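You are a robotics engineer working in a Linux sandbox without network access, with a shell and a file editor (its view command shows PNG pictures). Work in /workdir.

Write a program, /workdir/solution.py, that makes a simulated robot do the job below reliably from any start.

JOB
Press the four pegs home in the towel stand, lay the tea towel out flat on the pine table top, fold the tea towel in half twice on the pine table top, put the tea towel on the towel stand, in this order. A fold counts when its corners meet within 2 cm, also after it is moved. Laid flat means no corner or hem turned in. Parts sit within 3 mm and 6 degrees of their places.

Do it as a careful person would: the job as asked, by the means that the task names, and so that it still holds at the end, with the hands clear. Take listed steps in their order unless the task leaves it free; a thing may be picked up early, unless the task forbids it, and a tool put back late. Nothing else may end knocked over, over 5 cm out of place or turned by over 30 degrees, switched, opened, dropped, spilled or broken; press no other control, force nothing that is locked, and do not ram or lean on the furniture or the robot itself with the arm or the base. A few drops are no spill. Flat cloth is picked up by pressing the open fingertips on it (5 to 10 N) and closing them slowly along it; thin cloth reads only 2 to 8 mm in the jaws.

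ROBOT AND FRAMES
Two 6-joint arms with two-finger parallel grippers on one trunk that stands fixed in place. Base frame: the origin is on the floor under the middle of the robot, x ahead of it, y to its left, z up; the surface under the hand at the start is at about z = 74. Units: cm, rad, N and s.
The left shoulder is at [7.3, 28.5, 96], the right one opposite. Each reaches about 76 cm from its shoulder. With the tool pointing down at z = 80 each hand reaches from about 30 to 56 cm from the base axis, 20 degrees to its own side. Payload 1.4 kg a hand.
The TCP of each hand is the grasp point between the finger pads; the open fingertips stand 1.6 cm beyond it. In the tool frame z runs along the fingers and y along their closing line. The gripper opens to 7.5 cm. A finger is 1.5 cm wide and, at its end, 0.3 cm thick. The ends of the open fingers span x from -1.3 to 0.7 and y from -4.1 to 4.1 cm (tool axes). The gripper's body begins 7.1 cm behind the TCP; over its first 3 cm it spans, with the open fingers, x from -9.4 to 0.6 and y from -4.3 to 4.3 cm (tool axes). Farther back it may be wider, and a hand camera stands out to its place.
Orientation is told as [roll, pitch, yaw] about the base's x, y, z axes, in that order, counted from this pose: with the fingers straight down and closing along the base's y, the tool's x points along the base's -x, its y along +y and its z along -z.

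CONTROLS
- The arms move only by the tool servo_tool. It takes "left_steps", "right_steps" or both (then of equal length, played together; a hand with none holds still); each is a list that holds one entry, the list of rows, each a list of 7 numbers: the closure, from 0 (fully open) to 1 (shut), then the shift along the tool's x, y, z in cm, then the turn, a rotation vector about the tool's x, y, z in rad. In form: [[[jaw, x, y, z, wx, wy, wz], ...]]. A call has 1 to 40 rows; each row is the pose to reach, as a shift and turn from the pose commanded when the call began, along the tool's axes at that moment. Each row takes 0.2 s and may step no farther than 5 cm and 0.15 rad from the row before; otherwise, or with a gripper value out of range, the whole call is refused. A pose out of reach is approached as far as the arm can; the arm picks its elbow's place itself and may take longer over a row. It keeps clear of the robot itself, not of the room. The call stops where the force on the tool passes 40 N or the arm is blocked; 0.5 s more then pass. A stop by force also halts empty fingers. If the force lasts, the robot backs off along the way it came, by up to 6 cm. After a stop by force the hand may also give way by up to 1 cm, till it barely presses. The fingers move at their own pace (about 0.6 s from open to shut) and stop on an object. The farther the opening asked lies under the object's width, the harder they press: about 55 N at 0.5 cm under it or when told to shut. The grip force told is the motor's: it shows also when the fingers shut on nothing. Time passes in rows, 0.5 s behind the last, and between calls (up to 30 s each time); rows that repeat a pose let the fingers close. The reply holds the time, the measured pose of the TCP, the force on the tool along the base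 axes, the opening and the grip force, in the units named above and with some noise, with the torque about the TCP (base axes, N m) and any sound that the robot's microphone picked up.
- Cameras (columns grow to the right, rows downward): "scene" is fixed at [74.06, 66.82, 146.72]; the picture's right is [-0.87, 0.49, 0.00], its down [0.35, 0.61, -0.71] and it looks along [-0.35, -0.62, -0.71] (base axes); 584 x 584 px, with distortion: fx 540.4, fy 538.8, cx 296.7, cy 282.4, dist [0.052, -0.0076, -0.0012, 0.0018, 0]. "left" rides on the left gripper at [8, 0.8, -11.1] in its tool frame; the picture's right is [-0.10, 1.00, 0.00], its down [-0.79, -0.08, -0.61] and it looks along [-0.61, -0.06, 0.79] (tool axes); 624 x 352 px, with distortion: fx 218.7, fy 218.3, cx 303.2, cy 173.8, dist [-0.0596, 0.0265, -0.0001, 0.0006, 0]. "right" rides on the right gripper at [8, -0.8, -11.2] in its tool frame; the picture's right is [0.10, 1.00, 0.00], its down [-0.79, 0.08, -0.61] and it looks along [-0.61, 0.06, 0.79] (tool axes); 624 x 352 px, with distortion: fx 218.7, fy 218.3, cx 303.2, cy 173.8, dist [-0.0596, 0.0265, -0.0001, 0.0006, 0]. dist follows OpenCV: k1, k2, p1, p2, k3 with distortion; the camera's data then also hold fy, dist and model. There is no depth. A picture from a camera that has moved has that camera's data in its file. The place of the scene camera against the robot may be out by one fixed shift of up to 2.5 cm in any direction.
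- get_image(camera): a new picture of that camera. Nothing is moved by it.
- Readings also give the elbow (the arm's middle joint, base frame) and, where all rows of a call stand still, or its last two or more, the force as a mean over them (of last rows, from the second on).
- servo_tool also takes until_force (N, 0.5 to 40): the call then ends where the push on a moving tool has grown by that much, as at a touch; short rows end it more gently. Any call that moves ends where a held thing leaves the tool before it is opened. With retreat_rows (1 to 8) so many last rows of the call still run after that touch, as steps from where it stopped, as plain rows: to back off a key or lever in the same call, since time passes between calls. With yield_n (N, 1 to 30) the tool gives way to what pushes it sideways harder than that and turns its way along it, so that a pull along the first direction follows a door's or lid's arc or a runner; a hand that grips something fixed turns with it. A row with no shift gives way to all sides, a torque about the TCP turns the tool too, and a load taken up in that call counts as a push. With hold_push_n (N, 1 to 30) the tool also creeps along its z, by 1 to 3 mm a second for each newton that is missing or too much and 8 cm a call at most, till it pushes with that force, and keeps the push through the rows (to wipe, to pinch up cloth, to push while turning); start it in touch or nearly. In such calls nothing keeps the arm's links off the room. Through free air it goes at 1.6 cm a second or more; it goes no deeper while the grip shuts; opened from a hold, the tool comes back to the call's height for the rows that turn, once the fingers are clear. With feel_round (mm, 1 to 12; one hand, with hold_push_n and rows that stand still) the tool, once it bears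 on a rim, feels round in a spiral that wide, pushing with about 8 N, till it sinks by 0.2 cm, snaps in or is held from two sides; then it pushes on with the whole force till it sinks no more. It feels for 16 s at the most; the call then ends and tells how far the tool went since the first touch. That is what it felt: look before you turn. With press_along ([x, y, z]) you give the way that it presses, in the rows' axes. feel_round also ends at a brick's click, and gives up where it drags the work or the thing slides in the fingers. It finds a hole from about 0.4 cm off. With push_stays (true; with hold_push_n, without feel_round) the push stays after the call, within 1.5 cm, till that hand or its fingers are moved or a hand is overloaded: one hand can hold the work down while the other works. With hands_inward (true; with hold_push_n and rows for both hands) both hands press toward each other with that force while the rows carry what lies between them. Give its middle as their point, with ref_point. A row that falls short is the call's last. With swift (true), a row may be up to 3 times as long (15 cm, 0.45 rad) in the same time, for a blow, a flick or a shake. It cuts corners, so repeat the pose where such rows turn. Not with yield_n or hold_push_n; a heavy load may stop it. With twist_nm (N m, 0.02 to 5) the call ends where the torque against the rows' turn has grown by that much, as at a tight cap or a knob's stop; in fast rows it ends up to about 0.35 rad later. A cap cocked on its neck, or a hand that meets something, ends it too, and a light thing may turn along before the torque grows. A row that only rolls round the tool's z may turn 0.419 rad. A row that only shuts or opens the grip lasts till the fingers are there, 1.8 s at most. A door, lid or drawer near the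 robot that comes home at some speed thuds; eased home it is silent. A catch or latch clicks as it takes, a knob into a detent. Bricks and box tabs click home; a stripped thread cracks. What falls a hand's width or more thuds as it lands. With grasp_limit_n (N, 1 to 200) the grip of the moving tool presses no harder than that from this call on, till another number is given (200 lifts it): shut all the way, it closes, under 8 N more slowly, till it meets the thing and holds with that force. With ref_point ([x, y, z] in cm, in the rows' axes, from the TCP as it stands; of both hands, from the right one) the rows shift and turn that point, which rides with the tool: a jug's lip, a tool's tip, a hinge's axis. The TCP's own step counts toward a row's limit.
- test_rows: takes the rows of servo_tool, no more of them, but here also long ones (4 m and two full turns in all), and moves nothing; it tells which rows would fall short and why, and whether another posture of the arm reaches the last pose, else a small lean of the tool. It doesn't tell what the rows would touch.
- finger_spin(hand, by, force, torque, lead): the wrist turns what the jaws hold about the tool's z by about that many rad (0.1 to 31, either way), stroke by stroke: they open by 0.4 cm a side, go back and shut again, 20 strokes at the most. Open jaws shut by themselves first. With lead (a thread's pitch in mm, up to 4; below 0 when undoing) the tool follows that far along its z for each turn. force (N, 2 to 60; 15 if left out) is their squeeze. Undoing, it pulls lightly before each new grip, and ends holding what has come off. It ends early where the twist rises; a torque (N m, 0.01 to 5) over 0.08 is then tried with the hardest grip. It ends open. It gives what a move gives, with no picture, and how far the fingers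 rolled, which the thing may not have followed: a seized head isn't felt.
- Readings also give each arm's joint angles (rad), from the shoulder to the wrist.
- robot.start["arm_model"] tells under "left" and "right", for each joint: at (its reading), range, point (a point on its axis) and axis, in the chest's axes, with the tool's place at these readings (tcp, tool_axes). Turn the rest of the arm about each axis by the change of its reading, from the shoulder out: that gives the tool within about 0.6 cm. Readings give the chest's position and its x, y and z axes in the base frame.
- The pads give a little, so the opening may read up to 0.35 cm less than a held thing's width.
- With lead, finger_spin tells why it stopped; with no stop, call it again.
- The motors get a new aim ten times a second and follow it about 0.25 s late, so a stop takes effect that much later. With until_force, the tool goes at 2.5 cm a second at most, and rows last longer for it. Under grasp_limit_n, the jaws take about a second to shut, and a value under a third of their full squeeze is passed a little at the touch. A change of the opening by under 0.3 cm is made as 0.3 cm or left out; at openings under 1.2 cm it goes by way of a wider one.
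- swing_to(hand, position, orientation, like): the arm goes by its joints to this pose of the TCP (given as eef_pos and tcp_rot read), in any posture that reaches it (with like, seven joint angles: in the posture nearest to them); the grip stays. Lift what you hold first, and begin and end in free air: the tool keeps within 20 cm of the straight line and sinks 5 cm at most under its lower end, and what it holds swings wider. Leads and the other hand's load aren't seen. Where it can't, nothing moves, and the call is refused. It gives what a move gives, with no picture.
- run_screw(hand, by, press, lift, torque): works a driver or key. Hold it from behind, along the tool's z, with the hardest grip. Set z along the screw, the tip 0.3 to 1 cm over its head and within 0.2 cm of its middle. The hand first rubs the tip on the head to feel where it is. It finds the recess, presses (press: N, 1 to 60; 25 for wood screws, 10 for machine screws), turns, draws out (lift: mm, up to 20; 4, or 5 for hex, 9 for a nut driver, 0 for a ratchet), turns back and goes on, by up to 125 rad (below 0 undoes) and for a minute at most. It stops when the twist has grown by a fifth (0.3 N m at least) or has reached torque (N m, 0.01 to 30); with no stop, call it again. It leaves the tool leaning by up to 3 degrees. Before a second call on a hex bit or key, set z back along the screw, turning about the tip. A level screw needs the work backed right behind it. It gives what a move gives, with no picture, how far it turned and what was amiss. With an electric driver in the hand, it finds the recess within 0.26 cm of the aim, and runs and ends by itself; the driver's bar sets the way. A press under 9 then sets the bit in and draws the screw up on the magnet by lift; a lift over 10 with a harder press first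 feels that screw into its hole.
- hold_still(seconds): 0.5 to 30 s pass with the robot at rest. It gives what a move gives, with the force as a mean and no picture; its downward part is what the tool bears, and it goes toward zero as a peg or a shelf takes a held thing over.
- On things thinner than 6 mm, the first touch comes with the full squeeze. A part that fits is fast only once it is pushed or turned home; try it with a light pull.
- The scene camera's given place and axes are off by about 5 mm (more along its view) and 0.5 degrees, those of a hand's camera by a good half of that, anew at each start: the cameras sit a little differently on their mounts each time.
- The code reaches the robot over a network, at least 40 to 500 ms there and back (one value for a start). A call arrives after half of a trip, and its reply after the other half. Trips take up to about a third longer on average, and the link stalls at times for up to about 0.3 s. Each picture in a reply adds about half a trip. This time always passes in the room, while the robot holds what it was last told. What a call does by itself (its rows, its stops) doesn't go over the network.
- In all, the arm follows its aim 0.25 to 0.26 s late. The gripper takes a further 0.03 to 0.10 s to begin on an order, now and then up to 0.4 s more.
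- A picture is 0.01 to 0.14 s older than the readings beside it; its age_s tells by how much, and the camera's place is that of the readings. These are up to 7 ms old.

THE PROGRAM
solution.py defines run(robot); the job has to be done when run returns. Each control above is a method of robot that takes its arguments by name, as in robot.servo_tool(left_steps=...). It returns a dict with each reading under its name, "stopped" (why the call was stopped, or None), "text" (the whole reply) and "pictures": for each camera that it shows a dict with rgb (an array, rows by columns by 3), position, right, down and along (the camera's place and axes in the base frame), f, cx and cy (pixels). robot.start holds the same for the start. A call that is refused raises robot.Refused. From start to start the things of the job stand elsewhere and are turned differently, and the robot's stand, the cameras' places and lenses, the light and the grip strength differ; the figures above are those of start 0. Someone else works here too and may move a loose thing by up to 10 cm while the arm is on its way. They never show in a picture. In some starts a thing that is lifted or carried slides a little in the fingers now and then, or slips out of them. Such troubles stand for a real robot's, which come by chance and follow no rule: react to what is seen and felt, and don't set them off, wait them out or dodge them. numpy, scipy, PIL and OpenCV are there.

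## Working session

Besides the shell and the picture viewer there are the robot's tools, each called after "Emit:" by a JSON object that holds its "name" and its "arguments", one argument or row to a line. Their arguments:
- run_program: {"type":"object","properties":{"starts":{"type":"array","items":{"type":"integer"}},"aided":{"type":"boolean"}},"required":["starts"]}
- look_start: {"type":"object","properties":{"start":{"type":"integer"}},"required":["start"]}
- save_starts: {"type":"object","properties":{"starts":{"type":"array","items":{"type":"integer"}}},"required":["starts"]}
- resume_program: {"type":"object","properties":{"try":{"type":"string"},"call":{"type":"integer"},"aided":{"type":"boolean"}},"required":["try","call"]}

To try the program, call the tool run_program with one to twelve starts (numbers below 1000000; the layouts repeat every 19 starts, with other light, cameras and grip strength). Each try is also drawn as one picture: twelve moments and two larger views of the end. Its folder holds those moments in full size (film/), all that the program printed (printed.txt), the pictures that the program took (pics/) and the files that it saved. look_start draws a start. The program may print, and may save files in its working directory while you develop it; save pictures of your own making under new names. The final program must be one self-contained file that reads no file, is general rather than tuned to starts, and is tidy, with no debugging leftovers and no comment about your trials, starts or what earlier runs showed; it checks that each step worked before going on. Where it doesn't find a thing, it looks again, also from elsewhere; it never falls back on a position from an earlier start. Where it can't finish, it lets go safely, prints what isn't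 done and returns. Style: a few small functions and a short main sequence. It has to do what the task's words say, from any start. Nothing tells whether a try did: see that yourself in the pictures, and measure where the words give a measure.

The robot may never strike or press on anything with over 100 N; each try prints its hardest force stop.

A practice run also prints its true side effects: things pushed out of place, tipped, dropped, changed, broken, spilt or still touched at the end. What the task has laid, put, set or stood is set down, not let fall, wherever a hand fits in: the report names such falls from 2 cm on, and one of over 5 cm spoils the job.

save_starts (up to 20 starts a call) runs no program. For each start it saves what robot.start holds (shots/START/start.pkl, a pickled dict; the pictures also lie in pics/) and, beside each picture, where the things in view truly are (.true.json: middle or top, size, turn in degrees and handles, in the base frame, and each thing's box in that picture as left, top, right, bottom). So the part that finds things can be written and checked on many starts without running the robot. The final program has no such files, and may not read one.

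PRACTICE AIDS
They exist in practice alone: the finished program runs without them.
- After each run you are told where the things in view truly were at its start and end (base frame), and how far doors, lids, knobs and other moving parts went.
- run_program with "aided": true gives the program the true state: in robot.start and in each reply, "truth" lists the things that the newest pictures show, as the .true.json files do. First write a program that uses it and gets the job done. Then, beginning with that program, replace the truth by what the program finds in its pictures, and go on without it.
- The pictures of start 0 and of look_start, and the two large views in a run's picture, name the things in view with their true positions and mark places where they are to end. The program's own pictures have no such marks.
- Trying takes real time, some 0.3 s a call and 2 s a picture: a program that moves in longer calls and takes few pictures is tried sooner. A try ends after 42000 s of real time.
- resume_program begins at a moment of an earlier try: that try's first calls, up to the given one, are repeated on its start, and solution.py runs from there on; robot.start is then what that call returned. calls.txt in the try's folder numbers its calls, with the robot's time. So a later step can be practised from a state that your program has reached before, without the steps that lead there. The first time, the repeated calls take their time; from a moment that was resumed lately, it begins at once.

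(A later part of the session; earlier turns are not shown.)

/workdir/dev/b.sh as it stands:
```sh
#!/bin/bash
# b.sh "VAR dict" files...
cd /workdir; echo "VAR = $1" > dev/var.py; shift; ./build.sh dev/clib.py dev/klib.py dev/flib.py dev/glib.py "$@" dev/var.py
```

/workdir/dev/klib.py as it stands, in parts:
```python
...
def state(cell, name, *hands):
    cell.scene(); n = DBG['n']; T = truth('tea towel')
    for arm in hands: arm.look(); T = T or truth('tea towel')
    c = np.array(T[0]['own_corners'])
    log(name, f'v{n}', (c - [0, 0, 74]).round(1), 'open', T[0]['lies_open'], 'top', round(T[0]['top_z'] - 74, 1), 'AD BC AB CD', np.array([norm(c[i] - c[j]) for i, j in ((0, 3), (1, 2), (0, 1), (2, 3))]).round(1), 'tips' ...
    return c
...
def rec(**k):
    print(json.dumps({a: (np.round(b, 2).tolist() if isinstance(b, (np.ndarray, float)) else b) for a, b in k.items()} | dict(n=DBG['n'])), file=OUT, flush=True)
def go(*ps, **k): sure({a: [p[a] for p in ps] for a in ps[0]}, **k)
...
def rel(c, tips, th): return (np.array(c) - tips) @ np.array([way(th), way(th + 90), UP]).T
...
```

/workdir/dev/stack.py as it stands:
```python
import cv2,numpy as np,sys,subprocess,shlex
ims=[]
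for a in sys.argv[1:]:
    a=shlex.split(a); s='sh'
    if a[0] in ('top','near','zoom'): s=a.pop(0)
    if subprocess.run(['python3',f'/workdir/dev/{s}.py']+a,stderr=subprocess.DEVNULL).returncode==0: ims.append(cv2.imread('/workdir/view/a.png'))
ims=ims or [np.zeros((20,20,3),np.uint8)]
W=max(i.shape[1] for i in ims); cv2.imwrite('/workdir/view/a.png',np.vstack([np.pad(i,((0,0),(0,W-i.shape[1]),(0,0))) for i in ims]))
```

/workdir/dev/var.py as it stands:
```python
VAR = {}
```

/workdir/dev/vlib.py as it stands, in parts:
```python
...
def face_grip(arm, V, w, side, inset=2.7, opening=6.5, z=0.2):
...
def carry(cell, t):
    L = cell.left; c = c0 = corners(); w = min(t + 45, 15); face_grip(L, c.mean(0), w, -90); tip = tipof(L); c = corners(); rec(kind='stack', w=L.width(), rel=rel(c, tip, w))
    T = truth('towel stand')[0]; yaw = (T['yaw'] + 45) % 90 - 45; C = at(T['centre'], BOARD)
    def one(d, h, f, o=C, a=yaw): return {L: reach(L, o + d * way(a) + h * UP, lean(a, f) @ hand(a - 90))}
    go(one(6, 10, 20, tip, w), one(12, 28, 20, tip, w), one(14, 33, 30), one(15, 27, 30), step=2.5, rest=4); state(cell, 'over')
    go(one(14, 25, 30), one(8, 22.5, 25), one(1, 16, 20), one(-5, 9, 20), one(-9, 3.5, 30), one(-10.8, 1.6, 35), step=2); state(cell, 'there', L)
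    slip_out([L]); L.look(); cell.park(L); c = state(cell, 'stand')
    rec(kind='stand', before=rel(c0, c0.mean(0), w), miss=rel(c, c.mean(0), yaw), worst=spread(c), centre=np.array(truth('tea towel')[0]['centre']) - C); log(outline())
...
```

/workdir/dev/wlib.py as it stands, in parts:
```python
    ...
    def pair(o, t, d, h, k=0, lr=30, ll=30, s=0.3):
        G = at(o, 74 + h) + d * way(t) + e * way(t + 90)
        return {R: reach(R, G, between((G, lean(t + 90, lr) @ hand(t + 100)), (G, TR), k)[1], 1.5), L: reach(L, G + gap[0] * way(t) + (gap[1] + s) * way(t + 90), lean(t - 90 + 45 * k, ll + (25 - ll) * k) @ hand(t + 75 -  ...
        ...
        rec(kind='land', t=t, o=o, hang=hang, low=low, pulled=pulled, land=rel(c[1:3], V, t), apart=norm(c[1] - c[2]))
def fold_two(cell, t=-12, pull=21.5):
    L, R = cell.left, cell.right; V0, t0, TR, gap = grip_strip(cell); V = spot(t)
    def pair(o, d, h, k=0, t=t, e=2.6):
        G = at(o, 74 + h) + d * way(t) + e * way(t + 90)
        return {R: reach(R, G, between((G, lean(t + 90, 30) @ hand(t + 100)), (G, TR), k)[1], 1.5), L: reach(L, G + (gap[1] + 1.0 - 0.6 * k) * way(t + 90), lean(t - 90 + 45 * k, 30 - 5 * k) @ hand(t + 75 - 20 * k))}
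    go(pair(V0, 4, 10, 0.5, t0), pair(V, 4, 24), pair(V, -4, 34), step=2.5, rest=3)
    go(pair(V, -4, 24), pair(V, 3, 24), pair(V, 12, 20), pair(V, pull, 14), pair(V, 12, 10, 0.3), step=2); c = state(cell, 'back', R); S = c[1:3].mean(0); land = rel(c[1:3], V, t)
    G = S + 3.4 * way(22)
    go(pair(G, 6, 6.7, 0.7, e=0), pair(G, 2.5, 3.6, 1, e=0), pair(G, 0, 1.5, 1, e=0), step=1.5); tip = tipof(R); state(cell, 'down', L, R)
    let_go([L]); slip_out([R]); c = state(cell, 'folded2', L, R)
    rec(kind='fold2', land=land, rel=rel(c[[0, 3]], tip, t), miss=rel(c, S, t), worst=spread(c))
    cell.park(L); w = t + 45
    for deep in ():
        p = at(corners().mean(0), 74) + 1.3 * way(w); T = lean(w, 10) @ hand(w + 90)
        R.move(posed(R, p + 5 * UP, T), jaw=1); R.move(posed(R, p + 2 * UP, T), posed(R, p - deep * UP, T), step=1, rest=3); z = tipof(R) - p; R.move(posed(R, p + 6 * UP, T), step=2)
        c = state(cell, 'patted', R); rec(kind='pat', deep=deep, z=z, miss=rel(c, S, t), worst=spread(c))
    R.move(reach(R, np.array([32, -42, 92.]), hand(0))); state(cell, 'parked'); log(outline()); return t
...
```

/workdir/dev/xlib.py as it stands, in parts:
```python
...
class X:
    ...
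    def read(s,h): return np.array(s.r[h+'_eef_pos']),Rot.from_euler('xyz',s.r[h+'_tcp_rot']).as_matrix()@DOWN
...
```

```bash
cd /workdir; cat runs/061_start0/data.jsonl | tr -d '"' ; grep -E "!!|no reach|Trace|Error|face|right v|gripped|down|parked|stand|over|there" -A0 runs/061_start0/log.txt | grep -v "^--" | cut -c1-250; tail -1 runs/061_start0/log.txt
```

```text
{kind: pair, w: [0.18, 0.27], rel: [[-0.84, -1.23, 1.71], [-1.19, -1.14, 1.71]], gap: [-0.68, 15.82, -0.34], n: 8}
{kind: fold2, land: [[1.24, 3.29, -3.7], [0.2, 0.51, -4.1]], rel: [[-2.82, -1.94, -0.95], [-3.03, -1.88, -1.25]], miss: [[-0.17, 0.32, 4.7], [0.33, 1.35, 0.1], [-0.5, -1.49, -0.3], [-0.39, 0.38, 4.4]], worst: 5.33, n: 16}
{kind: stack, w: 0.5, rel: [[-2.11, -0.19, 2.42], [-0.64, -0.89, -2.28], [-0.74, -2.42, -2.18], [-2.21, 0.57, 2.22]], n: 19}
{kind: stand, before: [[0.09, 0.16, 2.47], [1.0, 0.84, -2.12], [-1.02, -1.3, -2.53], [-0.07, 0.3, 2.17]], miss: [[-1.41, 0.75, 1.4], [4.58, -0.33, -1.3], [-1.24, -1.64, -1.3], [-1.94, 1.22, 1.2]], worst: 7.16, centre: [-4.6, 2.3, 1.0], n: 24}
 333.8 c12 p5 right v5 [[28.5, -9.8, 2.1], [58.2, -20.4, 0.4], [58.1, -21.7, 0.1], [28.3, -9.6, 2.1]] open 0.51 top 2.1 AD BC AB CD [0.3, 1.3, 31.6, 32.2] tips [35.1, 7.6, 0.0] [29.6, -9.0, 0.3] [4.14, 0.64]
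 343.4 c17 p8 gripped v6 [[29.3, -9.3, 4.6], [57.7, -20.3, 0.4], [57.6, -21.6, 0.1], [29.0, -9.1, 4.6]] open 0.51 top 4.6 AD BC AB CD [0.4, 1.3, 30.7, 31.5] tips [35.2, 6.7, 2.5] [30.5, -8.4, 2.9] [0.18, 0.27]
 358.8 c25 p13 down v11 [[29.6, -8.7, 3.5], [28.5, -8.2, -3.9], [27.0, -10.7, -4.2], [29.3, -8.5, 3.5]] open 0.28 top 3.5 AD BC AB CD [0.4, 2.9, 7.5, 8.3] tips [34.4, 7.4, 1.9] [30.8, -7.7, 1.8] [0.18, 0.27]
 374.4 c35 p17 parked v17 [[27.6, -9.0, 0.8], [28.3, -8.1, -3.8], [26.9, -10.7, -4.2], [27.4, -8.9, 0.5]] open 0.29 top 3.3 AD BC AB CD [0.4, 3.0, 4.7, 5.1] tips [29.3, 25.2, 23.3] [31.8, -42.0, 18.0] [2.98, 2.07]
 382.7 c41 p18 face lean 40 miss [-0.13, -0.35, 0.52] [-0.03, -0.09, 0.09]
 392.4 c44 p19 faced 0.5 [[-0.19, -0.05, -3.21], [-0.89, -1.95, 1.33], [-2.42, -1.96, 1.19], [0.57, -0.27, -3.13]]
 400.5 c46 p20 over v20 [[60.2, 25.0, 31.9], [62.8, 23.6, 26.8], [61.3, 22.4, 27.4], [60.2, 25.7, 31.7]] open 0.12 top 31.9 AD BC AB CD [0.7, 2.0, 5.9, 5.5] tips [62.5, 25.7, 28.9] [31.8, -42.0, 18.0] [0.5, 2.07]
 406.2 c49 p22 there v21 [[35.4, 27.0, 7.0], [38.2, 26.0, 1.8], [36.9, 24.4, 2.3], [35.3, 27.8, 6.7]] open 0.23 top 7.0 AD BC AB CD [0.9, 2.1, 6.0, 5.8] tips [37.5, 27.5, 3.8] [31.8, -42.0, 18.0] [0.49, 2.07]
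 414.5 c54 p24 stand v24 [[33.2, 27.9, 4.5], [39.1, 26.4, 1.8], [33.2, 25.5, 1.8], [32.7, 28.4, 4.3]] open 0.25 top 4.8 AD BC AB CD [0.7, 6.0, 6.7, 3.9] tips [29.3, 25.2, 23.4] [31.8, -42.0, 18.0] [2.09, 2.07]
 414.5 c54 p24 [[40.8, 16.4, 77.3], [55.8, 31.1, 78.2], [47.3, 40.4, 76.3], [31.9, 26.8, 76.7]]
```

```bash
cd /workdir
python3 - <<'E'
s=open('dev/wlib.py').read()
s=s.replace("def fold_two(cell, t=-12, pull=21.5):","def fold_two(cell, t=-20):")
a=s.index("    go(pair(V0, 4, 10, 0.5, t0), pair(V, 4, 24), pair(V, -4, 34)"); b=s.index("    G = S + 3.4")
s=s[:a]+"""    go(pair(V0, 4, 10, 0.5, t0), step=2.5)
    for pull in VAR['pulls']:
        go(pair(V, 4, 24), pair(V, -6, 34), step=2.5, rest=3)
        go(pair(V, -6, 25), pair(V, 3, 24), pair(V, 12, 20), pair(V, 20, 13), pair(V, *pull), step=2); c = state(cell, 'pulled', R); pulled = rel(c[1:3], V, t)
        go(pair(V, 23, 10), pair(V, 18, 12.5), pair(V, 12, 10.5, 0.3), step=2); c = state(cell, 'back', R); S = c[1:3].mean(0); land = rel(c[1:3], V, t); rec(kind='land', pull=pull, pulled=pulled, land=land)
"""+s[b:]
open('dev/wlib.py','w').write(s)
s=open('dev/vlib.py').read()
s=s.replace("face_grip(L, c.mean(0), w, -90)","face_grip(L, c.mean(0), w, -90, opening=7.2)").replace("go(one(14, 25, 30), one(8, 22.5, 25), one(1, 16, 20), one(-5, 9, 20), one(-9, 3.5, 30), one(-10.8, 1.6, 35), step=2)","go(one(14, 24, 30), one(9, 21, 25), one(3, 15, 20), one(-3, 8, 25), one(-6.5, 3.5, 35), one(-8, 1.2, 42), step=2)")
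open('dev/vlib.py','w').write(s)
E
dev/b.sh "dict(pulls=[(27,6),(28,6),(29,4),(28,6)])" dev/vlib.py dev/wlib.py
```

```text
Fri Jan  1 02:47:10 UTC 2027
```

Emit:
{"name": "resume_program", "arguments": {
  "try": "057_start0",
  "call": 223,
  "aided": true
}}

```text
start 0: the program ran to its end; ended at 458 s after 79 calls; force stops 0; side effects: none; picture: runs/062_start0/film.png
truly, at the start (base frame, cm): towel stand middle [47.8, 27.0, 74.8], turned -93.0 degrees; pine peg middle [35.9, -19.9, 77.4], turned -88.0 degrees; pine peg middle [36.2, -25.0, 77.4], turned -88.0 degrees; pine peg middle [36.4, -30.2, 77.4], turned -88.0 degrees; pine peg middle [36.6, -35.4, 77.4], turned -88.0 degrees; tea towel middle [58.4, -30.1, 75.2], its own corners [[44.1, -16.2, 74.1], [46.0, -40.5, 74.1], [71.2, -42.8, 74.1], [70.9, -19.5, 74.1]], 48% lying open; pine table top top [69.5, 40.0, 74.0], turned -90.0 degrees; towel stand top [47.8, 27.0, 75.7], turned -93.0 degrees; peg tray middle [36.3, -27.6, 74.6], turned -88.0 degrees
truly, at the end (base frame, cm): towel stand middle [47.8, 27.1, 74.8], turned -94.0 degrees; pine peg middle [59.2, 14.1, 77.5], turned -38.0 degrees; pine peg middle [34.7, 15.9, 77.5], turned -43.0 degrees; pine peg middle [60.8, 38.5, 77.5], turned 0.0 degrees; pine peg middle [36.4, 40.1, 77.5], turned 28.0 degrees; tea towel middle [47.7, 28.2, 76.4], its own corners [[36.1, 27.8, 76.5], [36.7, 27.6, 75.8], [35.4, 26.5, 75.8], [35.8, 28.3, 76.2]], 27% lying open; pine table top top [69.5, 40.0, 74.0], turned -90.0 degrees; towel stand top [47.8, 27.1, 75.7], turned -94.0 degrees; peg tray middle [36.3, -27.7, 74.6], turned -88.0 degrees
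real s 429
```

```bash
cd /workdir; cat runs/062_start0/data.jsonl | tr -d '"' ; grep -E "!!|no reach|Trace|Error|face|parked|stand|there" -A0 runs/062_start0/log.txt | grep -v "^--" | cut -c1-250; tail -1 runs/062_start0/log.txt
```

```text
{kind: pair, w: [0.2, 0.29], rel: [[-0.75, -1.3, 1.64], [-1.13, -1.12, 1.74]], gap: [-0.45, 15.91, -0.29], n: 8}
{kind: land, pull: [27, 6], pulled: [[-0.49, 3.4, -1.2], [-1.48, 2.61, -0.8]], land: [[-0.49, 3.4, -1.3], [-1.48, 2.61, -0.9]], n: 12}
{kind: land, pull: [28, 6], pulled: [[0.34, 4.34, 0.0], [-0.23, 2.96, -0.1]], land: [[0.3, 4.43, -0.1], [-0.36, 3.02, -0.2]], n: 16}
{kind: land, pull: [29, 4], pulled: [[-0.18, 4.58, -0.2], [-0.64, 2.92, -0.4]], land: [[-0.18, 4.58, -0.3], [-0.67, 3.01, -0.4]], n: 20}
{kind: land, pull: [28, 6], pulled: [[-0.07, 4.3, -0.3], [-0.47, 2.45, -0.5]], land: [[-0.07, 4.3, -0.3], [-0.5, 2.54, -0.5]], n: 24}
{kind: fold2, land: [[-0.07, 4.3, -0.3], [-0.5, 2.54, -0.5]], rel: [[-2.59, -1.88, -0.53], [-2.91, -1.89, -1.43]], miss: [[-0.29, 0.8, 1.8], [0.15, 0.75, 0.2], [-0.18, -0.97, 0.0], [-0.61, 0.79, 0.9]], worst: 2.53, n: 30}
{kind: stack, w: 0.41, rel: [[-2.29, 0.5, 2.76], [-1.26, 0.12, 1.06], [-2.15, -1.3, 1.96], [-2.46, 0.65, 2.46]], n: 33}
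{kind: stand, before: [[0.21, 0.41, 1.08], [0.55, 0.11, -0.52], [-0.71, -1.1, -0.72], [-0.05, 0.58, 0.18]], miss: [[0.08, 0.26, 0.42], [0.69, 0.1, -0.28], [-0.53, -1.09, -0.28], [-0.25, 0.73, 0.12]], worst: 1.89, centre: [-0.1, 1.1, 0.7], n: 38}
 423.3 c60 p31 parked v31 [[27.5, -4.7, 1.4], [27.9, -4.9, -0.2], [27.0, -6.4, -0.4], [27.2, -4.6, 0.5]] open 0.27 top 3.3 AD BC AB CD [1.0, 1.8, 1.7, 2.0] tips [29.2, 25.3, 23.3] [31.9, -42.0, 18.0] [2.97, 2.09]
 431.5 c66 p32 face lean 40 miss [-0.04, -0.41, 0.5] [-0.0, -0.0, 0.01]
 434.6 c67 p32   !! servo_tool None stopped in row 4 (left hand): the held thing left the tool; the commanded pose is now the measured one
 436.0 c69 p33 faced 0.41 [[0.5, 0.02, -3.59], [0.12, -0.28, -1.62], [-1.3, -0.39, -2.89], [0.65, -0.3, -3.47]]
 449.1 c74 p36 there v35 [[37.7, 28.0, 5.9], [38.8, 27.5, 4.3], [37.8, 26.2, 5.2], [37.6, 28.1, 5.5]] open 0.26 top 5.9 AD BC AB CD [0.4, 1.9, 2.0, 1.9] tips [40.5, 27.7, 2.7] [31.9, -42.0, 18.0] [0.41, 2.09]
 457.4 c79 p38 stand v38 [[36.1, 27.8, 2.5], [36.7, 27.6, 1.8], [35.4, 26.5, 1.8], [35.8, 28.3, 2.2]] open 0.27 top 5.0 AD BC AB CD [0.7, 1.7, 0.9, 1.9] tips [29.4, 25.6, 22.4] [31.9, -42.0, 18.0] [2.1, 2.09]
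 457.4 c79 p38 [[45.7, 14.6, 76.5], [60.3, 30.1, 77.3], [50.1, 39.6, 76.8], [35.4, 26.5, 75.8]]
```

```bash
cd /workdir; python3 dev/stack.py "062_start0 31,36,38 400 full" "062_start0 22,24,32,37 300 table"; python3 - <<'E'
import cv2
a=cv2.imread('/workdir/view/a.png'); print(a.shape)
E
```

```text
(700, 1200, 3)
```

View /workdir/view/a.png

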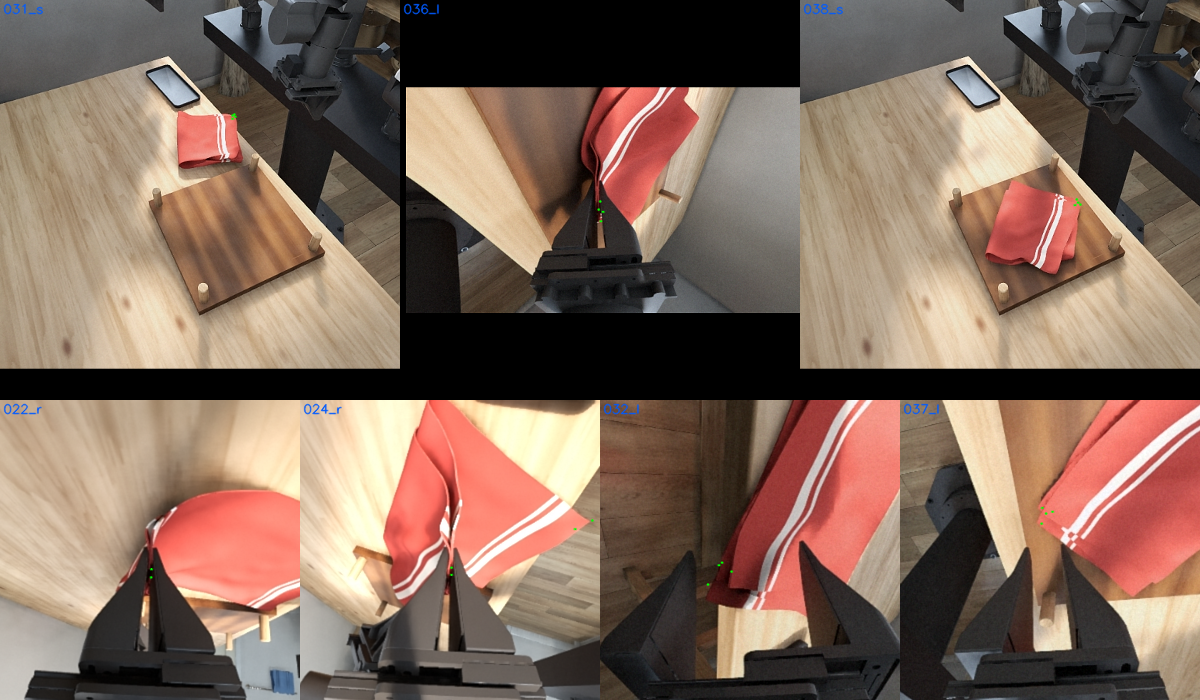

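```bash
cd /workdir
cat src/p2_view.py src/p6_cell.py src/p9_main.py; cat dev/dv.py
```

```text
# ---------------------------------------------------------------- pictures

class View:
    """A picture with the place of its camera."""

    def __init__(self, picture):
        self.rgb = picture["rgb"].astype(np.float32)
        self.eye = np.array(picture["position"], float)
        self.axes = np.array([picture[k] for k in ("right", "down", "along")], float)
        self.focal, self.middle = np.array([picture["f"], picture["fy"]]), np.array([picture["cx"], picture["cy"]])
        self.dist = picture["dist"]
        self.hidden = np.zeros(self.rgb.shape[:2], np.uint8)

    def corrected(self, error, shift=0.0):
        view, (eye, axes) = copy.copy(self), moved(error, self.eye, self.axes.T)
        view.eye, view.axes = eye + shift, axes.T
        return view

    def project(self, points):
        local = (np.asarray(points) - self.eye) @ self.axes.T
        depth = np.maximum(local[..., 2], 1e-3)
        x, y = np.clip(local[..., 0] / depth, -3, 3), np.clip(local[..., 1] / depth, -3, 3)
        k1, k2, p1, p2, k3 = self.dist
        r2 = np.minimum(x * x + y * y, 3.5)
        gain = 1 + r2 * (k1 + r2 * (k2 + r2 * k3))
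        u = x * gain + 2 * p1 * x * y + p2 * (r2 + 2 * x * x)
        v = y * gain + 2 * p2 * x * y + p1 * (r2 + 2 * y * y)
        return np.stack([u, v], -1) * self.focal + self.middle

    def slide(self, points, z):
        """The points moved along their lines of sight to the height z."""
        rays = np.asarray(points) - self.eye
        return self.eye + rays * (z - self.eye[2]) / rays[..., 2:]

    def hide(self, points, margin=7):
        """Marks the convex hull of the points as not to be looked at."""
        hull = cv2.convexHull(np.round(self.project(points)).astype(np.int32))
        cv2.fillConvexPoly(self.hidden, hull, 1)
        cv2.polylines(self.hidden, [hull], True, 1, margin)

    def tones(self, blur):
        """The blurred colours over the brightness around them; not a number where hidden."""
        around = cv2.blur(cv2.blur(self.rgb.mean(2), (31, 31)), (31, 31)) + 20
        tones = cv2.GaussianBlur(self.rgb, (0, 0), blur) / around[..., None]
        tones[self.hidden > 0] = np.nan
        return tones


def sample(image, pixels):
    pixels = pixels.astype(np.float32)
    return cv2.remap(image, pixels[..., 0], pixels[..., 1], cv2.INTER_LINEAR, borderValue=(np.nan,) * 4)


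def edge_merit(view, outlines, merit, blur):
    """How well each point of each convex outline lies on an edge; merit judges the tones inside and outside."""
    pixels, tones = view.project(outlines), view.tones(blur)
    outward = unit(np.gradient(pixels, axis=1)[..., ::-1] * [1, -1])
    sense = np.sign(((pixels - pixels.mean(1, keepdims=True)) * outward).sum((1, 2)))
    outward *= 1.4 * blur * sense[:, None, None]
    return np.nan_to_num(merit(sample(tones, pixels - outward), sample(tones, pixels + outward)))


def fit(view, outline, merit, guess, spread, blur=2.0, count=3000):
    """Searches guess +- spread for the values whose outline lies best on edges. Gives them and their merit."""
    guess, spread = np.array(guess, float), np.array(spread, float)
    tries = guess + spread * RANDOM.uniform(-1, 1, (count, len(guess)))
    for width in np.geomspace(blur, 0.8, 9):
        merits = edge_merit(view, outline(tries), merit, width).mean(1)
        best = tries[np.argsort(-merits)[:24]]
        pick = RANDOM.integers(0, len(best), (3, 600))
        tries = best[pick[0] // 2] + 0.6 * (best[pick[1]] - best[pick[2]])
        tries += 0.008 * width * spread * RANDOM.normal(size=tries.shape)
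        tries = np.clip(np.r_[best, tries], guess - spread, guess + spread)
    note(view, outline(best[:1])[0], merits.max(), best[0])
    return best[0], merits.max()


def black_inside(inside, outside):
    return np.tanh(np.maximum(0.8 - inside.sum(-1) / (outside.sum(-1) + 1e-3), 0) / 0.3)


def browner_inside(inside, outside):
    return np.tanh((outside - inside) @ [-0.1, 0.6, 0.5] / 0.2)


def any_edge(inside, outside):
    return np.tanh(norm(outside - inside) / 0.4)


def note(*a):
    pass


# ---------------------------------------------------------------- the workplace

class Cell:
    """Both arms, the scene camera and what is known of the stand."""

    def __init__(self, robot):
        self.robot, self.left, self.right = robot, Arm(robot, "left"), Arm(robot, "right")
        self.scene_error, self.stand = (np.eye(4), np.zeros(3)), None

    def scene(self):
        return View(self.robot.get_image(camera="scene")["pictures"]["scene"]).corrected(*self.scene_error)

    def park(self, *arms, jaw=None):
        move({arm: [arm.outward(at([29, 0.85 * arm.root[1]], 99), 10)] for arm in arms}, jaw)

    def stand_views(self):
        yield self.scene()
        for place, tilt in (([30, 26, 104], 20), ([36, 42, 106], 25), ([38, 14, 102], 20)):
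            self.left.move(self.left.outward(place, tilt))
            yield self.left.look()

    def locate_stand(self):
        for view in self.stand_views():
            self.stand = find_stand(view)
            if self.stand is not None:
                return self.stand
        raise Trouble("the stand is not to be seen")


def sight_holes(view, tilt):
    board = fit_board(view, tilt)
    guesses = [] if board is None else on_board(board[None], square([0, 0, 0], HOLE_HALF, 0))[0]
    holes = [find_hole(view, guess, 1.6, least=0.25) for guess in guesses]
    return np.array([hole for hole in holes if hole is not None]).reshape(-1, 3)


def solve_mounts(stand, sightings):
    """Fits the stand, a twist for each of the three cameras and a shift for each picture to the holes seen."""
    def misses(values):
        holes = square(values[:3], HOLE_HALF, BOARD)
        twists, shifts = values[3:12].reshape(3, 3), values[12:].reshape(-1, 3)
        errors = [twists / [[0.008], [0.07], [0.07]]]
        for (camera, error, view, seen), shift in zip(sightings, shifts):
            nearest = holes[norm(seen[:, None] - square(stand, HOLE_HALF, BOARD)).argmin(1)]
            errors += [(view.corrected(error(twists[camera]), shift).project(nearest) - view.project(seen)) / 0.5,
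                       shift / (0.3 if camera else 1.5)]
        return np.concatenate([np.ravel(error) for error in errors])

    result = least_squares(misses, np.r_[stand, np.zeros(9 + 3 * len(sightings))], loss="soft_l1", x_scale="jac")
    log('shifts', result.x[15:])
    return result.x[:3], result.x[3:12].reshape(3, 3), result.x[12:15], result.cost


def calibrate(cell):
    """Measures from the stand's holes how the scene camera and the wrists truly sit."""
    left, right = cell.left, cell.right
    for veer in (0, -14, 14):
        cell.park(left, right, jaw=1.0)
        stand, sightings = cell.locate_stand(), []
        for arm, place, tilt in ((right, [35, stand[1] - 32, 100], 32), (right, [42, stand[1] - 29, 94], 42),
                                 (left, [30, stand[1] - 9, 101], 17), (left, [35, stand[1] + 10, 97], 20)):
            if arm is left:
                cell.park(right)
            facing = heading(at(stand, 0) - place) + veer
            arm.move((np.array(place), lean(facing, tilt) @ hand(facing)))
            view = arm.look()
            sightings.append((1 + (arm is right), partial(arm.error, *arm.reading()), view, sight_holes(view, 8)))
        cell.park(left)
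        view = cell.scene()
        sightings.insert(0, (0, partial(motion, view.eye), view, sight_holes(view, 0)))
        stand, twists, shift, cost = solve_mounts(stand, sightings)
        counts = [len(sighting[3]) for sighting in sightings]
        log("calibration", stand, np.degrees(twists), shift, cost, counts, truth('towel stand')[:1] and truth('towel stand')[0]['centre'])
        if cost < 45 and min(sum(counts[1:3]), sum(counts[3:])) >= 5:
            cell.stand, cell.scene_error = stand, (motion(view.eye, twists[0]), shift)
            left.twist, right.twist = twists[1:]
            return
    raise Trouble("the cameras could not be matched to the stand")


def log(*a):
    pass


def run(robot):
    cell = Cell(robot)
    calibrate(cell)
    press_pegs(cell)
import sys,glob,pickle,time
for f in sorted(glob.glob('/workdir/src/p*.py')): exec(compile(open(f).read(),f,'exec'))
np.set_printoptions(precision=2,suppress=True,linewidth=200)
def tile(view,outs,label='',size=200,pad=25):
    uv=np.concatenate([view.project(o) for o in outs]); c=(uv.min(0)+uv.max(0))/2; r=max((uv.max(0)-uv.min(0)).max()/2+pad,20); k=size/(2*r)
    M=np.array([[k,0,size/2-k*c[0]],[0,k,size/2-k*c[1]]]); im=cv2.warpAffine(view.rgb.astype(np.uint8),M,(size,size),flags=cv2.INTER_CUBIC)
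    for p in uv: cv2.circle(im,tuple(np.round((M@np.r_[p,1])*16).astype(int).tolist()),12,(0,255,0),-1,cv2.LINE_AA,4)
    cv2.putText(im,label,(3,13),0,0.42,(0,90,255),1,cv2.LINE_AA); return im
def show(T,n=6,name='a'):
    T=list(T)
    while len(T)%n: T.append(T[0]*0)
    cv2.imwrite(f'/workdir/view/{name}.png',np.vstack([np.hstack(T[i:i+n]) for i in range(0,len(T),n)])[...,::-1])
import json
def shot(s):
    d=pickle.load(open(f'/workdir/shots/{s}/start.pkl','rb')); t=json.load(open(f'/workdir/shots/{s}/pics/000_scene.true.json'))['things']; return d,t
LAST={}
def note(v,o,m,x): LAST.update(v=v,o=o,m=m,x=x)
def rundir(r): return sorted(glob.glob('/workdir/runs/'+r+'*'))[-1] if '_' not in r else '/workdir/runs/'+r
def saved(r,n):
    f=glob.glob(f'{rundir(r)}/v{n:03d}_*.pkl')[0]; v=View.__new__(View); v.__dict__.update(pickle.load(open(f,'rb'))); v.rgb=v.rgb.astype(np.float32); v.name=f.split('/')[-1][1:-4]; return v
def tile2(v,uvs,label,size,box=None,pad=20):
    uv=np.concatenate(uvs) if uvs else np.zeros((0,2))
    if box is None: c=(uv.min(0)+uv.max(0))/2; r=max((uv.max(0)-uv.min(0)).max()/2+pad,20)
    else: c=np.array(box[:2]); r=box[2]
    k=size/(2*r); M=np.array([[k,0,size/2-k*c[0]],[0,k,size/2-k*c[1]]]); im=cv2.warpAffine(v.rgb.astype(np.uint8),M,(size,size),flags=cv2.INTER_CUBIC)
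    for p in uv: cv2.circle(im,tuple(np.round((M@np.r_[p,1])*16).astype(int).tolist()),10,(0,255,0),-1,cv2.LINE_AA,4)
    cv2.putText(im,label,(3,13),0,0.42,(0,90,255),1,cv2.LINE_AA); return im
```

```bash
cd /workdir; cat src/p3_find.py src/p7_pegs.py
```

```text
# ---------------------------------------------------------------- finding the stand and the pegs

def square(stand, half, z):
    """The corners of a square about the middle of a stand, which is given as x, y and heading."""
    return at(stand, z) + half * np.sqrt(2) * way(stand[2] + 45 + 90 * np.arange(4.0))


def on_board(values, points):
    """Points given about the middle of a board's top, for each row of values: x, y, z, heading and two tilts."""
    axes = Rotation.from_euler("zxy", values[:, 3:], degrees=True).as_matrix()
    return values[:, None, :3] + points @ axes.swapaxes(1, 2)


def fit_board(view, tilt):
    """The place of the stand's board as a view shows it, seemingly tilted by up to tilt; or None."""
    out = way(np.repeat(90 * np.arange(4.0), 14))
    rim = BOARD_HALF * out + np.tile(np.linspace(-1, 1, 14), 4)[:, None] * (BOARD_HALF - 0.7) * np.cross(UP, out)

    def outline(v):
        top = on_board(v, rim)
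        facing = ((view.eye - top) * (on_board(v, rim + out) - top)).sum(-1) > 0
        return top - (BOARD - TABLE) * facing[..., None] * UP

    found, _ = fit(view, outline, browner_inside, [54, 32, BOARD, 0, 0, 0], [17, 24, 0, 47, 0, 0], blur=6, count=9000)
    for blur in (4, 2):
        found, merit = fit(view, outline, browner_inside, found, [2.5, 2.5, 3, 5, tilt, tilt], blur)
    return found if merit > 0.4 else None


def find_stand(view):
    """The stand's x, y and heading, or None."""
    found = fit_board(view, 0)
    return None if found is None else np.r_[view.slide(found[:3], BOARD)[:2], found[3]]


def find_hole(view, guess, spread, least=0.45):
    """The middle of a hole near guess and at its height, or None."""
    rim = guess + HOLE_RADIUS * way(np.arange(0, 360, 10.0))
    shift, merit = fit(view, lambda v: rim + v[:, None], black_inside, [0, 0, 0], [spread, spread, 0], blur=1.5)
    return guess + shift if merit > least else None


def peg_outline(eye, middles, axes):
    """Outlines of pegs with these middles and directions."""
    axes = np.broadcast_to(unit(axes), middles.shape)
    side = PEG_RADIUS * unit(np.cross(axes, eye - middles))
    near, half = np.cross(side, axes), PEG_LENGTH / 2 - 0.05
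    level = ((eye - middles) * axes).sum(1)[:, None]
    angles = np.linspace(0.25, np.pi - 0.25, 9)[:, None, None]
    run = np.linspace(0.4 - half, half - 0.4, 11)[:, None, None]
    parts = []
    for end in (1, -1):
        bulge = end * np.sign(level + end * half) * near
        parts += [end * (side * np.cos(angles) - half * axes) + bulge * np.sin(angles), end * (run * axes - side)]
    return middles[:, None] + np.concatenate(parts).swapaxes(0, 1)


def peg_edge(inside, outside):
    """An edge with bare wood inside it."""
    red, green, blue = np.moveaxis(inside / (inside.sum(-1, keepdims=True) + 0.1), -1, 0)
    return any_edge(inside, outside) * np.clip((red - blue) / 0.06, 0, 1) * np.clip((0.2 - red + green) / 0.05, 0, 1)


def find_standing_peg(view, foot, spread, count=3000, least=0.2):
    """The foot of an upright peg within spread of foot and at its height, or None."""
    def outline(v):
        return peg_outline(view.eye, v, UP)

    rise = PEG_LENGTH / 2 * UP
    middle, _ = fit(view, outline, peg_edge, foot + rise, at(spread * np.ones(2), 0), count=count)
    middle, merit = fit(view, outline, peg_edge, middle, [0.6, 0.6, 0.6], blur=1.2, count=1000)
    return at(middle, foot[2]) if merit > least else None


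def find_foot(view, foot):
    """Where the foot of the upright peg in the fingers shows, near the given place; that place if it doesn't."""
    rim = np.roll(peg_outline(view.eye, (foot + PEG_LENGTH / 2 * UP)[None], UP)[0], 2, axis=0)[:13]
    shift, merit = fit(view, lambda v: rim + v[:, None], any_edge, [0, 0, 0], [0.7, 0.7, 0], blur=1.5, count=1000)
    return foot + shift if merit > 0.2 else foot


def find_miss(view, foot, hole):
    """The way from a peg's foot on the board to the hole under it, by the black crescent beside the foot."""
    away = unit(at(foot - view.eye, 0))
    axes, patch = np.array([away, np.cross(UP, away)]), np.float32([[3, 3], [3, -3], [-3, -3], [-3, 3]])
    corners = view.project(foot + patch @ axes).astype(np.float32)
    grid = np.stack(np.meshgrid(*map(np.arange, corners.min(0).round(), corners.max(0))), -1).astype(np.float32)
    u, v = np.moveaxis(cv2.perspectiveTransform(grid, cv2.getPerspectiveTransform(corners, patch)), -1, 0).astype(float)
    guess, distance = axes @ (hole - foot), away @ (foot - view.eye)
    used = ((np.hypot(u - guess[0], v - guess[1]) < 1.45) | (np.hypot(u, v) < 1.3)) & (u < 0.7)
    grey = sample(view.rgb.mean(2), grid)[used]
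    grey, shade = grey / np.median(grey), np.exp(-(v / 0.7) ** 2)

    def drawn(edge, blur):
        return cv2.GaussianBlur(np.clip(0.5 - edge / (np.hypot(*np.gradient(edge)) + 1e-6), 0, 1), (0, 0), blur)

    def misfit(x):
        du, dv = u - x[0], v - x[1]
        peg_rim = np.hypot(np.minimum(du, 0), dv) - PEG_RADIUS * (1 + np.maximum(du, 0) / distance)
        peg = drawn(peg_rim, x[4])
        board = 1 - drawn(np.minimum(peg_rim, np.hypot(du - x[2], dv - x[3]) - HOLE_RADIUS), x[4])
        tones = [peg * k for k in (1, v, v * v, shade)] + [board * k for k in (1, u, v, v * v, shade, u * shade)]
        tones, rest = np.stack(tones, -1)[used], grey - 0.13 * (1 - board - peg)[used]
        return np.r_[tones @ np.linalg.lstsq(tones, rest, rcond=None)[0] - rest, 2 * x[:2], 2 * (x[4] - 0.8)]

    bounds = [-1, -1, -3, -3, 0.4], [1, 1, 3, 3, 1.5]
    best = min((least_squares(misfit, [0, 0, *np.clip(start, -2, 2), 0.8], bounds=bounds, loss="soft_l1", f_scale=0.1,
                              x_scale=0.1, max_nfev=25) for start in (guess, [-0.3, 0.3], [-0.3, -0.3])),
               key=lambda result: result.cost)
    chamfer = 0.17 * min(distance / (view.eye - foot)[2], 1.6)
    log('   fit', best.x, best.cost)
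    return (best.x[2:4] + [chamfer, 0]) @ axes


# ---------------------------------------------------------------- the pegs

GRIP_HEIGHT = 4.0
TRAY_FLOOR = TABLE + 0.4
RELAY = np.array([40.0, -4.0, TABLE])


def holds_peg(arm):
    return 1.4 < arm.width() < 2.1


def over_peg(arm, foot, height, tilt):
    """The pose that puts the middle of the pads on the upright through foot, so high above it."""
    point, turn = arm.outward(foot + height * UP, tilt)
    return point + 0.6 * turn[:, 0], turn


def take_standing_peg(arm, foot, tilt):
    """Grips an upright peg. Gives where its foot is in the tool's axes."""
    for height, spread in ((11.5, 2.2), (8.0, 1.0)):
        arm.move(over_peg(arm, foot, height, tilt), jaw=0.5)
        foot = find_standing_peg(arm.look(), foot, spread)
        if foot is None:
            raise Trouble("the peg is no longer where it was")
    arm.move(over_peg(arm, foot, GRIP_HEIGHT, tilt), step=2)
    arm.grip(1.0)
    point, turn = arm.pose()
    return (turn.T @ (foot - point)) * [1, 0, 1]


def carrying(arm, drop, foot, tilt):
    """The pose that brings the held peg's foot, at drop in the tool's axes, to this place."""
    if not holds_peg(arm):
        raise Trouble("the peg is not in the fingers")
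    turn = arm.outward(foot, tilt)[1]
    return foot - turn @ drop, turn


def stand_peg(arm, drop, tilt):
    """Stands the held peg between the two hands."""
    arm.move(carrying(arm, drop, RELAY + 3 * UP, tilt))
    arm.look(); log("carried", arm.width(), pegs_near(arm))
    arm.move(carrying(arm, drop, RELAY - 0.7 * UP, tilt), step=1)
    arm.grip(0.5)
    arm.shift(8 * UP, step=2)


def peg_in_tray(arm):
    for place in ([41, -24], [41, -35], [45, -29], [42, -15]):
        arm.move(arm.outward(at(place, 92), -4), jaw=0.5)
        foot = find_standing_peg(arm.look(), at(place, TRAY_FLOOR), np.array([7.5, 10]), count=12000, least=0.62)
        if foot is not None:
            return foot
    raise Trouble("no peg is to be seen")


def fetch_peg(cell):
    """The right hand brings a peg from the tray to the left one. Gives its foot."""
    right = cell.right
    foot = peg_in_tray(right)
    drop = take_standing_peg(right, foot, 5)
    right.shift(7 * UP, step=2)
    right.move((at(RELAY, right.goal()[0][2]), right.outward(RELAY, 5)[1]))
    stand_peg(right, drop, 5)
    foot = find_standing_peg(right.look(), RELAY, 2.0)
    cell.park(right)
    if foot is None:
        raise Trouble("the peg did not stay upright")
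    return foot


def held_foot(arm, drop):
    point, turn = arm.pose()
    return point + turn @ drop


def touch_down(arm, point, turn):
    """Comes down on point always by the same way, so that friction and play in the joints leave the same error."""
    out, aside = unit(at(point - arm.root, 0)), turn[:, 1]
    arm.move((at(arm.goal()[0], point[2] + 2.4), turn), (point + 2.6 * UP - 1.5 * out + 1.3 * aside, turn),
             (point + 1.3 * UP, turn), (point + 0.6 * UP, turn), (point - 0.1 * UP, turn),
             arm.pressing(point - 0.3 * UP, turn, 3.0), step=1.6)


def press_home(arm, turn, level):
    """Tries the peg with a light push and, if it sinks under level, presses until it snaps. Tells whether it is in."""
    start, arm.sounds = arm.pose()[0], ""
    for force in (13, 22, 31):
        with contextlib.suppress(Trouble):
            arm.move(arm.pressing(start - 0.5 * UP, turn, force), step=2.5, rest=2, patience=0)
        z = arm.pose()[0][2]
        arm.move(arm.pressing(at(start, level - 0.8), turn, 1.0), step=3)
        log("press", force, z - level, arm.pose()[0][2] - level)
        if "snap" in arm.sounds or arm.pose()[0][2] > level - 0.35:
            break
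    return "snap" in arm.sounds or arm.pose()[0][2] < level - 0.35


def work_peg_in(arm, drop, hole, tilt):
    """Sets the held peg a little beyond the hole, sees the miss, and corrects it until the peg goes home."""
    point, turn = carrying(arm, drop, hole + 0.9 * unit(at(hole - arm.root, 0)), tilt)
    level, first, aims = 0, hole, []
    for _ in range(10):
        touch_down(arm, point, turn)
        foot, height = held_foot(arm, drop), arm.pose()[0][2]
        miss = find_miss(arm.look(), foot, at(hole, foot[2]))
        level, hole = max(level, height), foot + miss
        log("peck", miss, 'foot', foot - first, 'hole', hole - first, 'land', arm.pose()[0] - point, arm.width(), pegs_near(arm))
        if not holds_peg(arm) or norm((hole - first)[:2]) > 1.3:
            break
        if (height < level - 0.15 or norm(miss) < 0.22) and press_home(arm, turn, level):
            return True
        aims.append(point + miss)
        point = np.mean(aims[-3:], axis=0)
    return False


def insert_peg(cell, foot, hole):
    arm = cell.left
    tilt = arm.least_tilt(hole + (GRIP_HEIGHT + 2.5) * UP, 10)
    drop = take_standing_peg(arm, foot, tilt)
    arm.shift(4 * UP, step=2)
    point, turn = arm.pose()
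    drop = turn.T @ (find_foot(arm.look(), held_foot(arm, drop)) - point)
    log("held", drop, tilt, pegs_near(arm))
    out = unit(at(hole - arm.root, 0))
    above = carrying(arm, drop, hole + 5.5 * UP - (tilt - 10) / 12 * out, tilt)
    arm.move((at(arm.goal()[0], above[0][2]), arm.goal()[1]), above)
    hole = find_hole(arm.look(), hole, 2.5)
    if hole is not None:
        arm.move(carrying(arm, drop, hole + 2.5 * UP, tilt))
        hole = find_hole(arm.look(), hole, 1.2)
    if hole is None or not work_peg_in(arm, drop, hole, tilt):
        arm.move((at(arm.goal()[0], above[0][2]), arm.goal()[1]), carrying(arm, drop, RELAY + 7 * UP, tilt))
        stand_peg(arm, drop, tilt)
        raise Trouble("the peg did not go into its hole")
    log('home', held_foot(arm, drop) - hole)
    arm.grip(0.5)
    arm.move((arm.goal()[0] + 3 * UP - out, above[1]), above, step=2)
    arm.look(); log('DONE', pegs_near(arm))
    cell.park(arm)


def press_pegs(cell):
    for k in np.argsort(-norm(square(cell.stand, HOLE_HALF, BOARD) - cell.left.root)):
        foot = fetch_peg(cell)
        cell.locate_stand(); log('stand', cell.stand)
        insert_peg(cell, foot, square(cell.stand, HOLE_HALF, BOARD)[k])
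```

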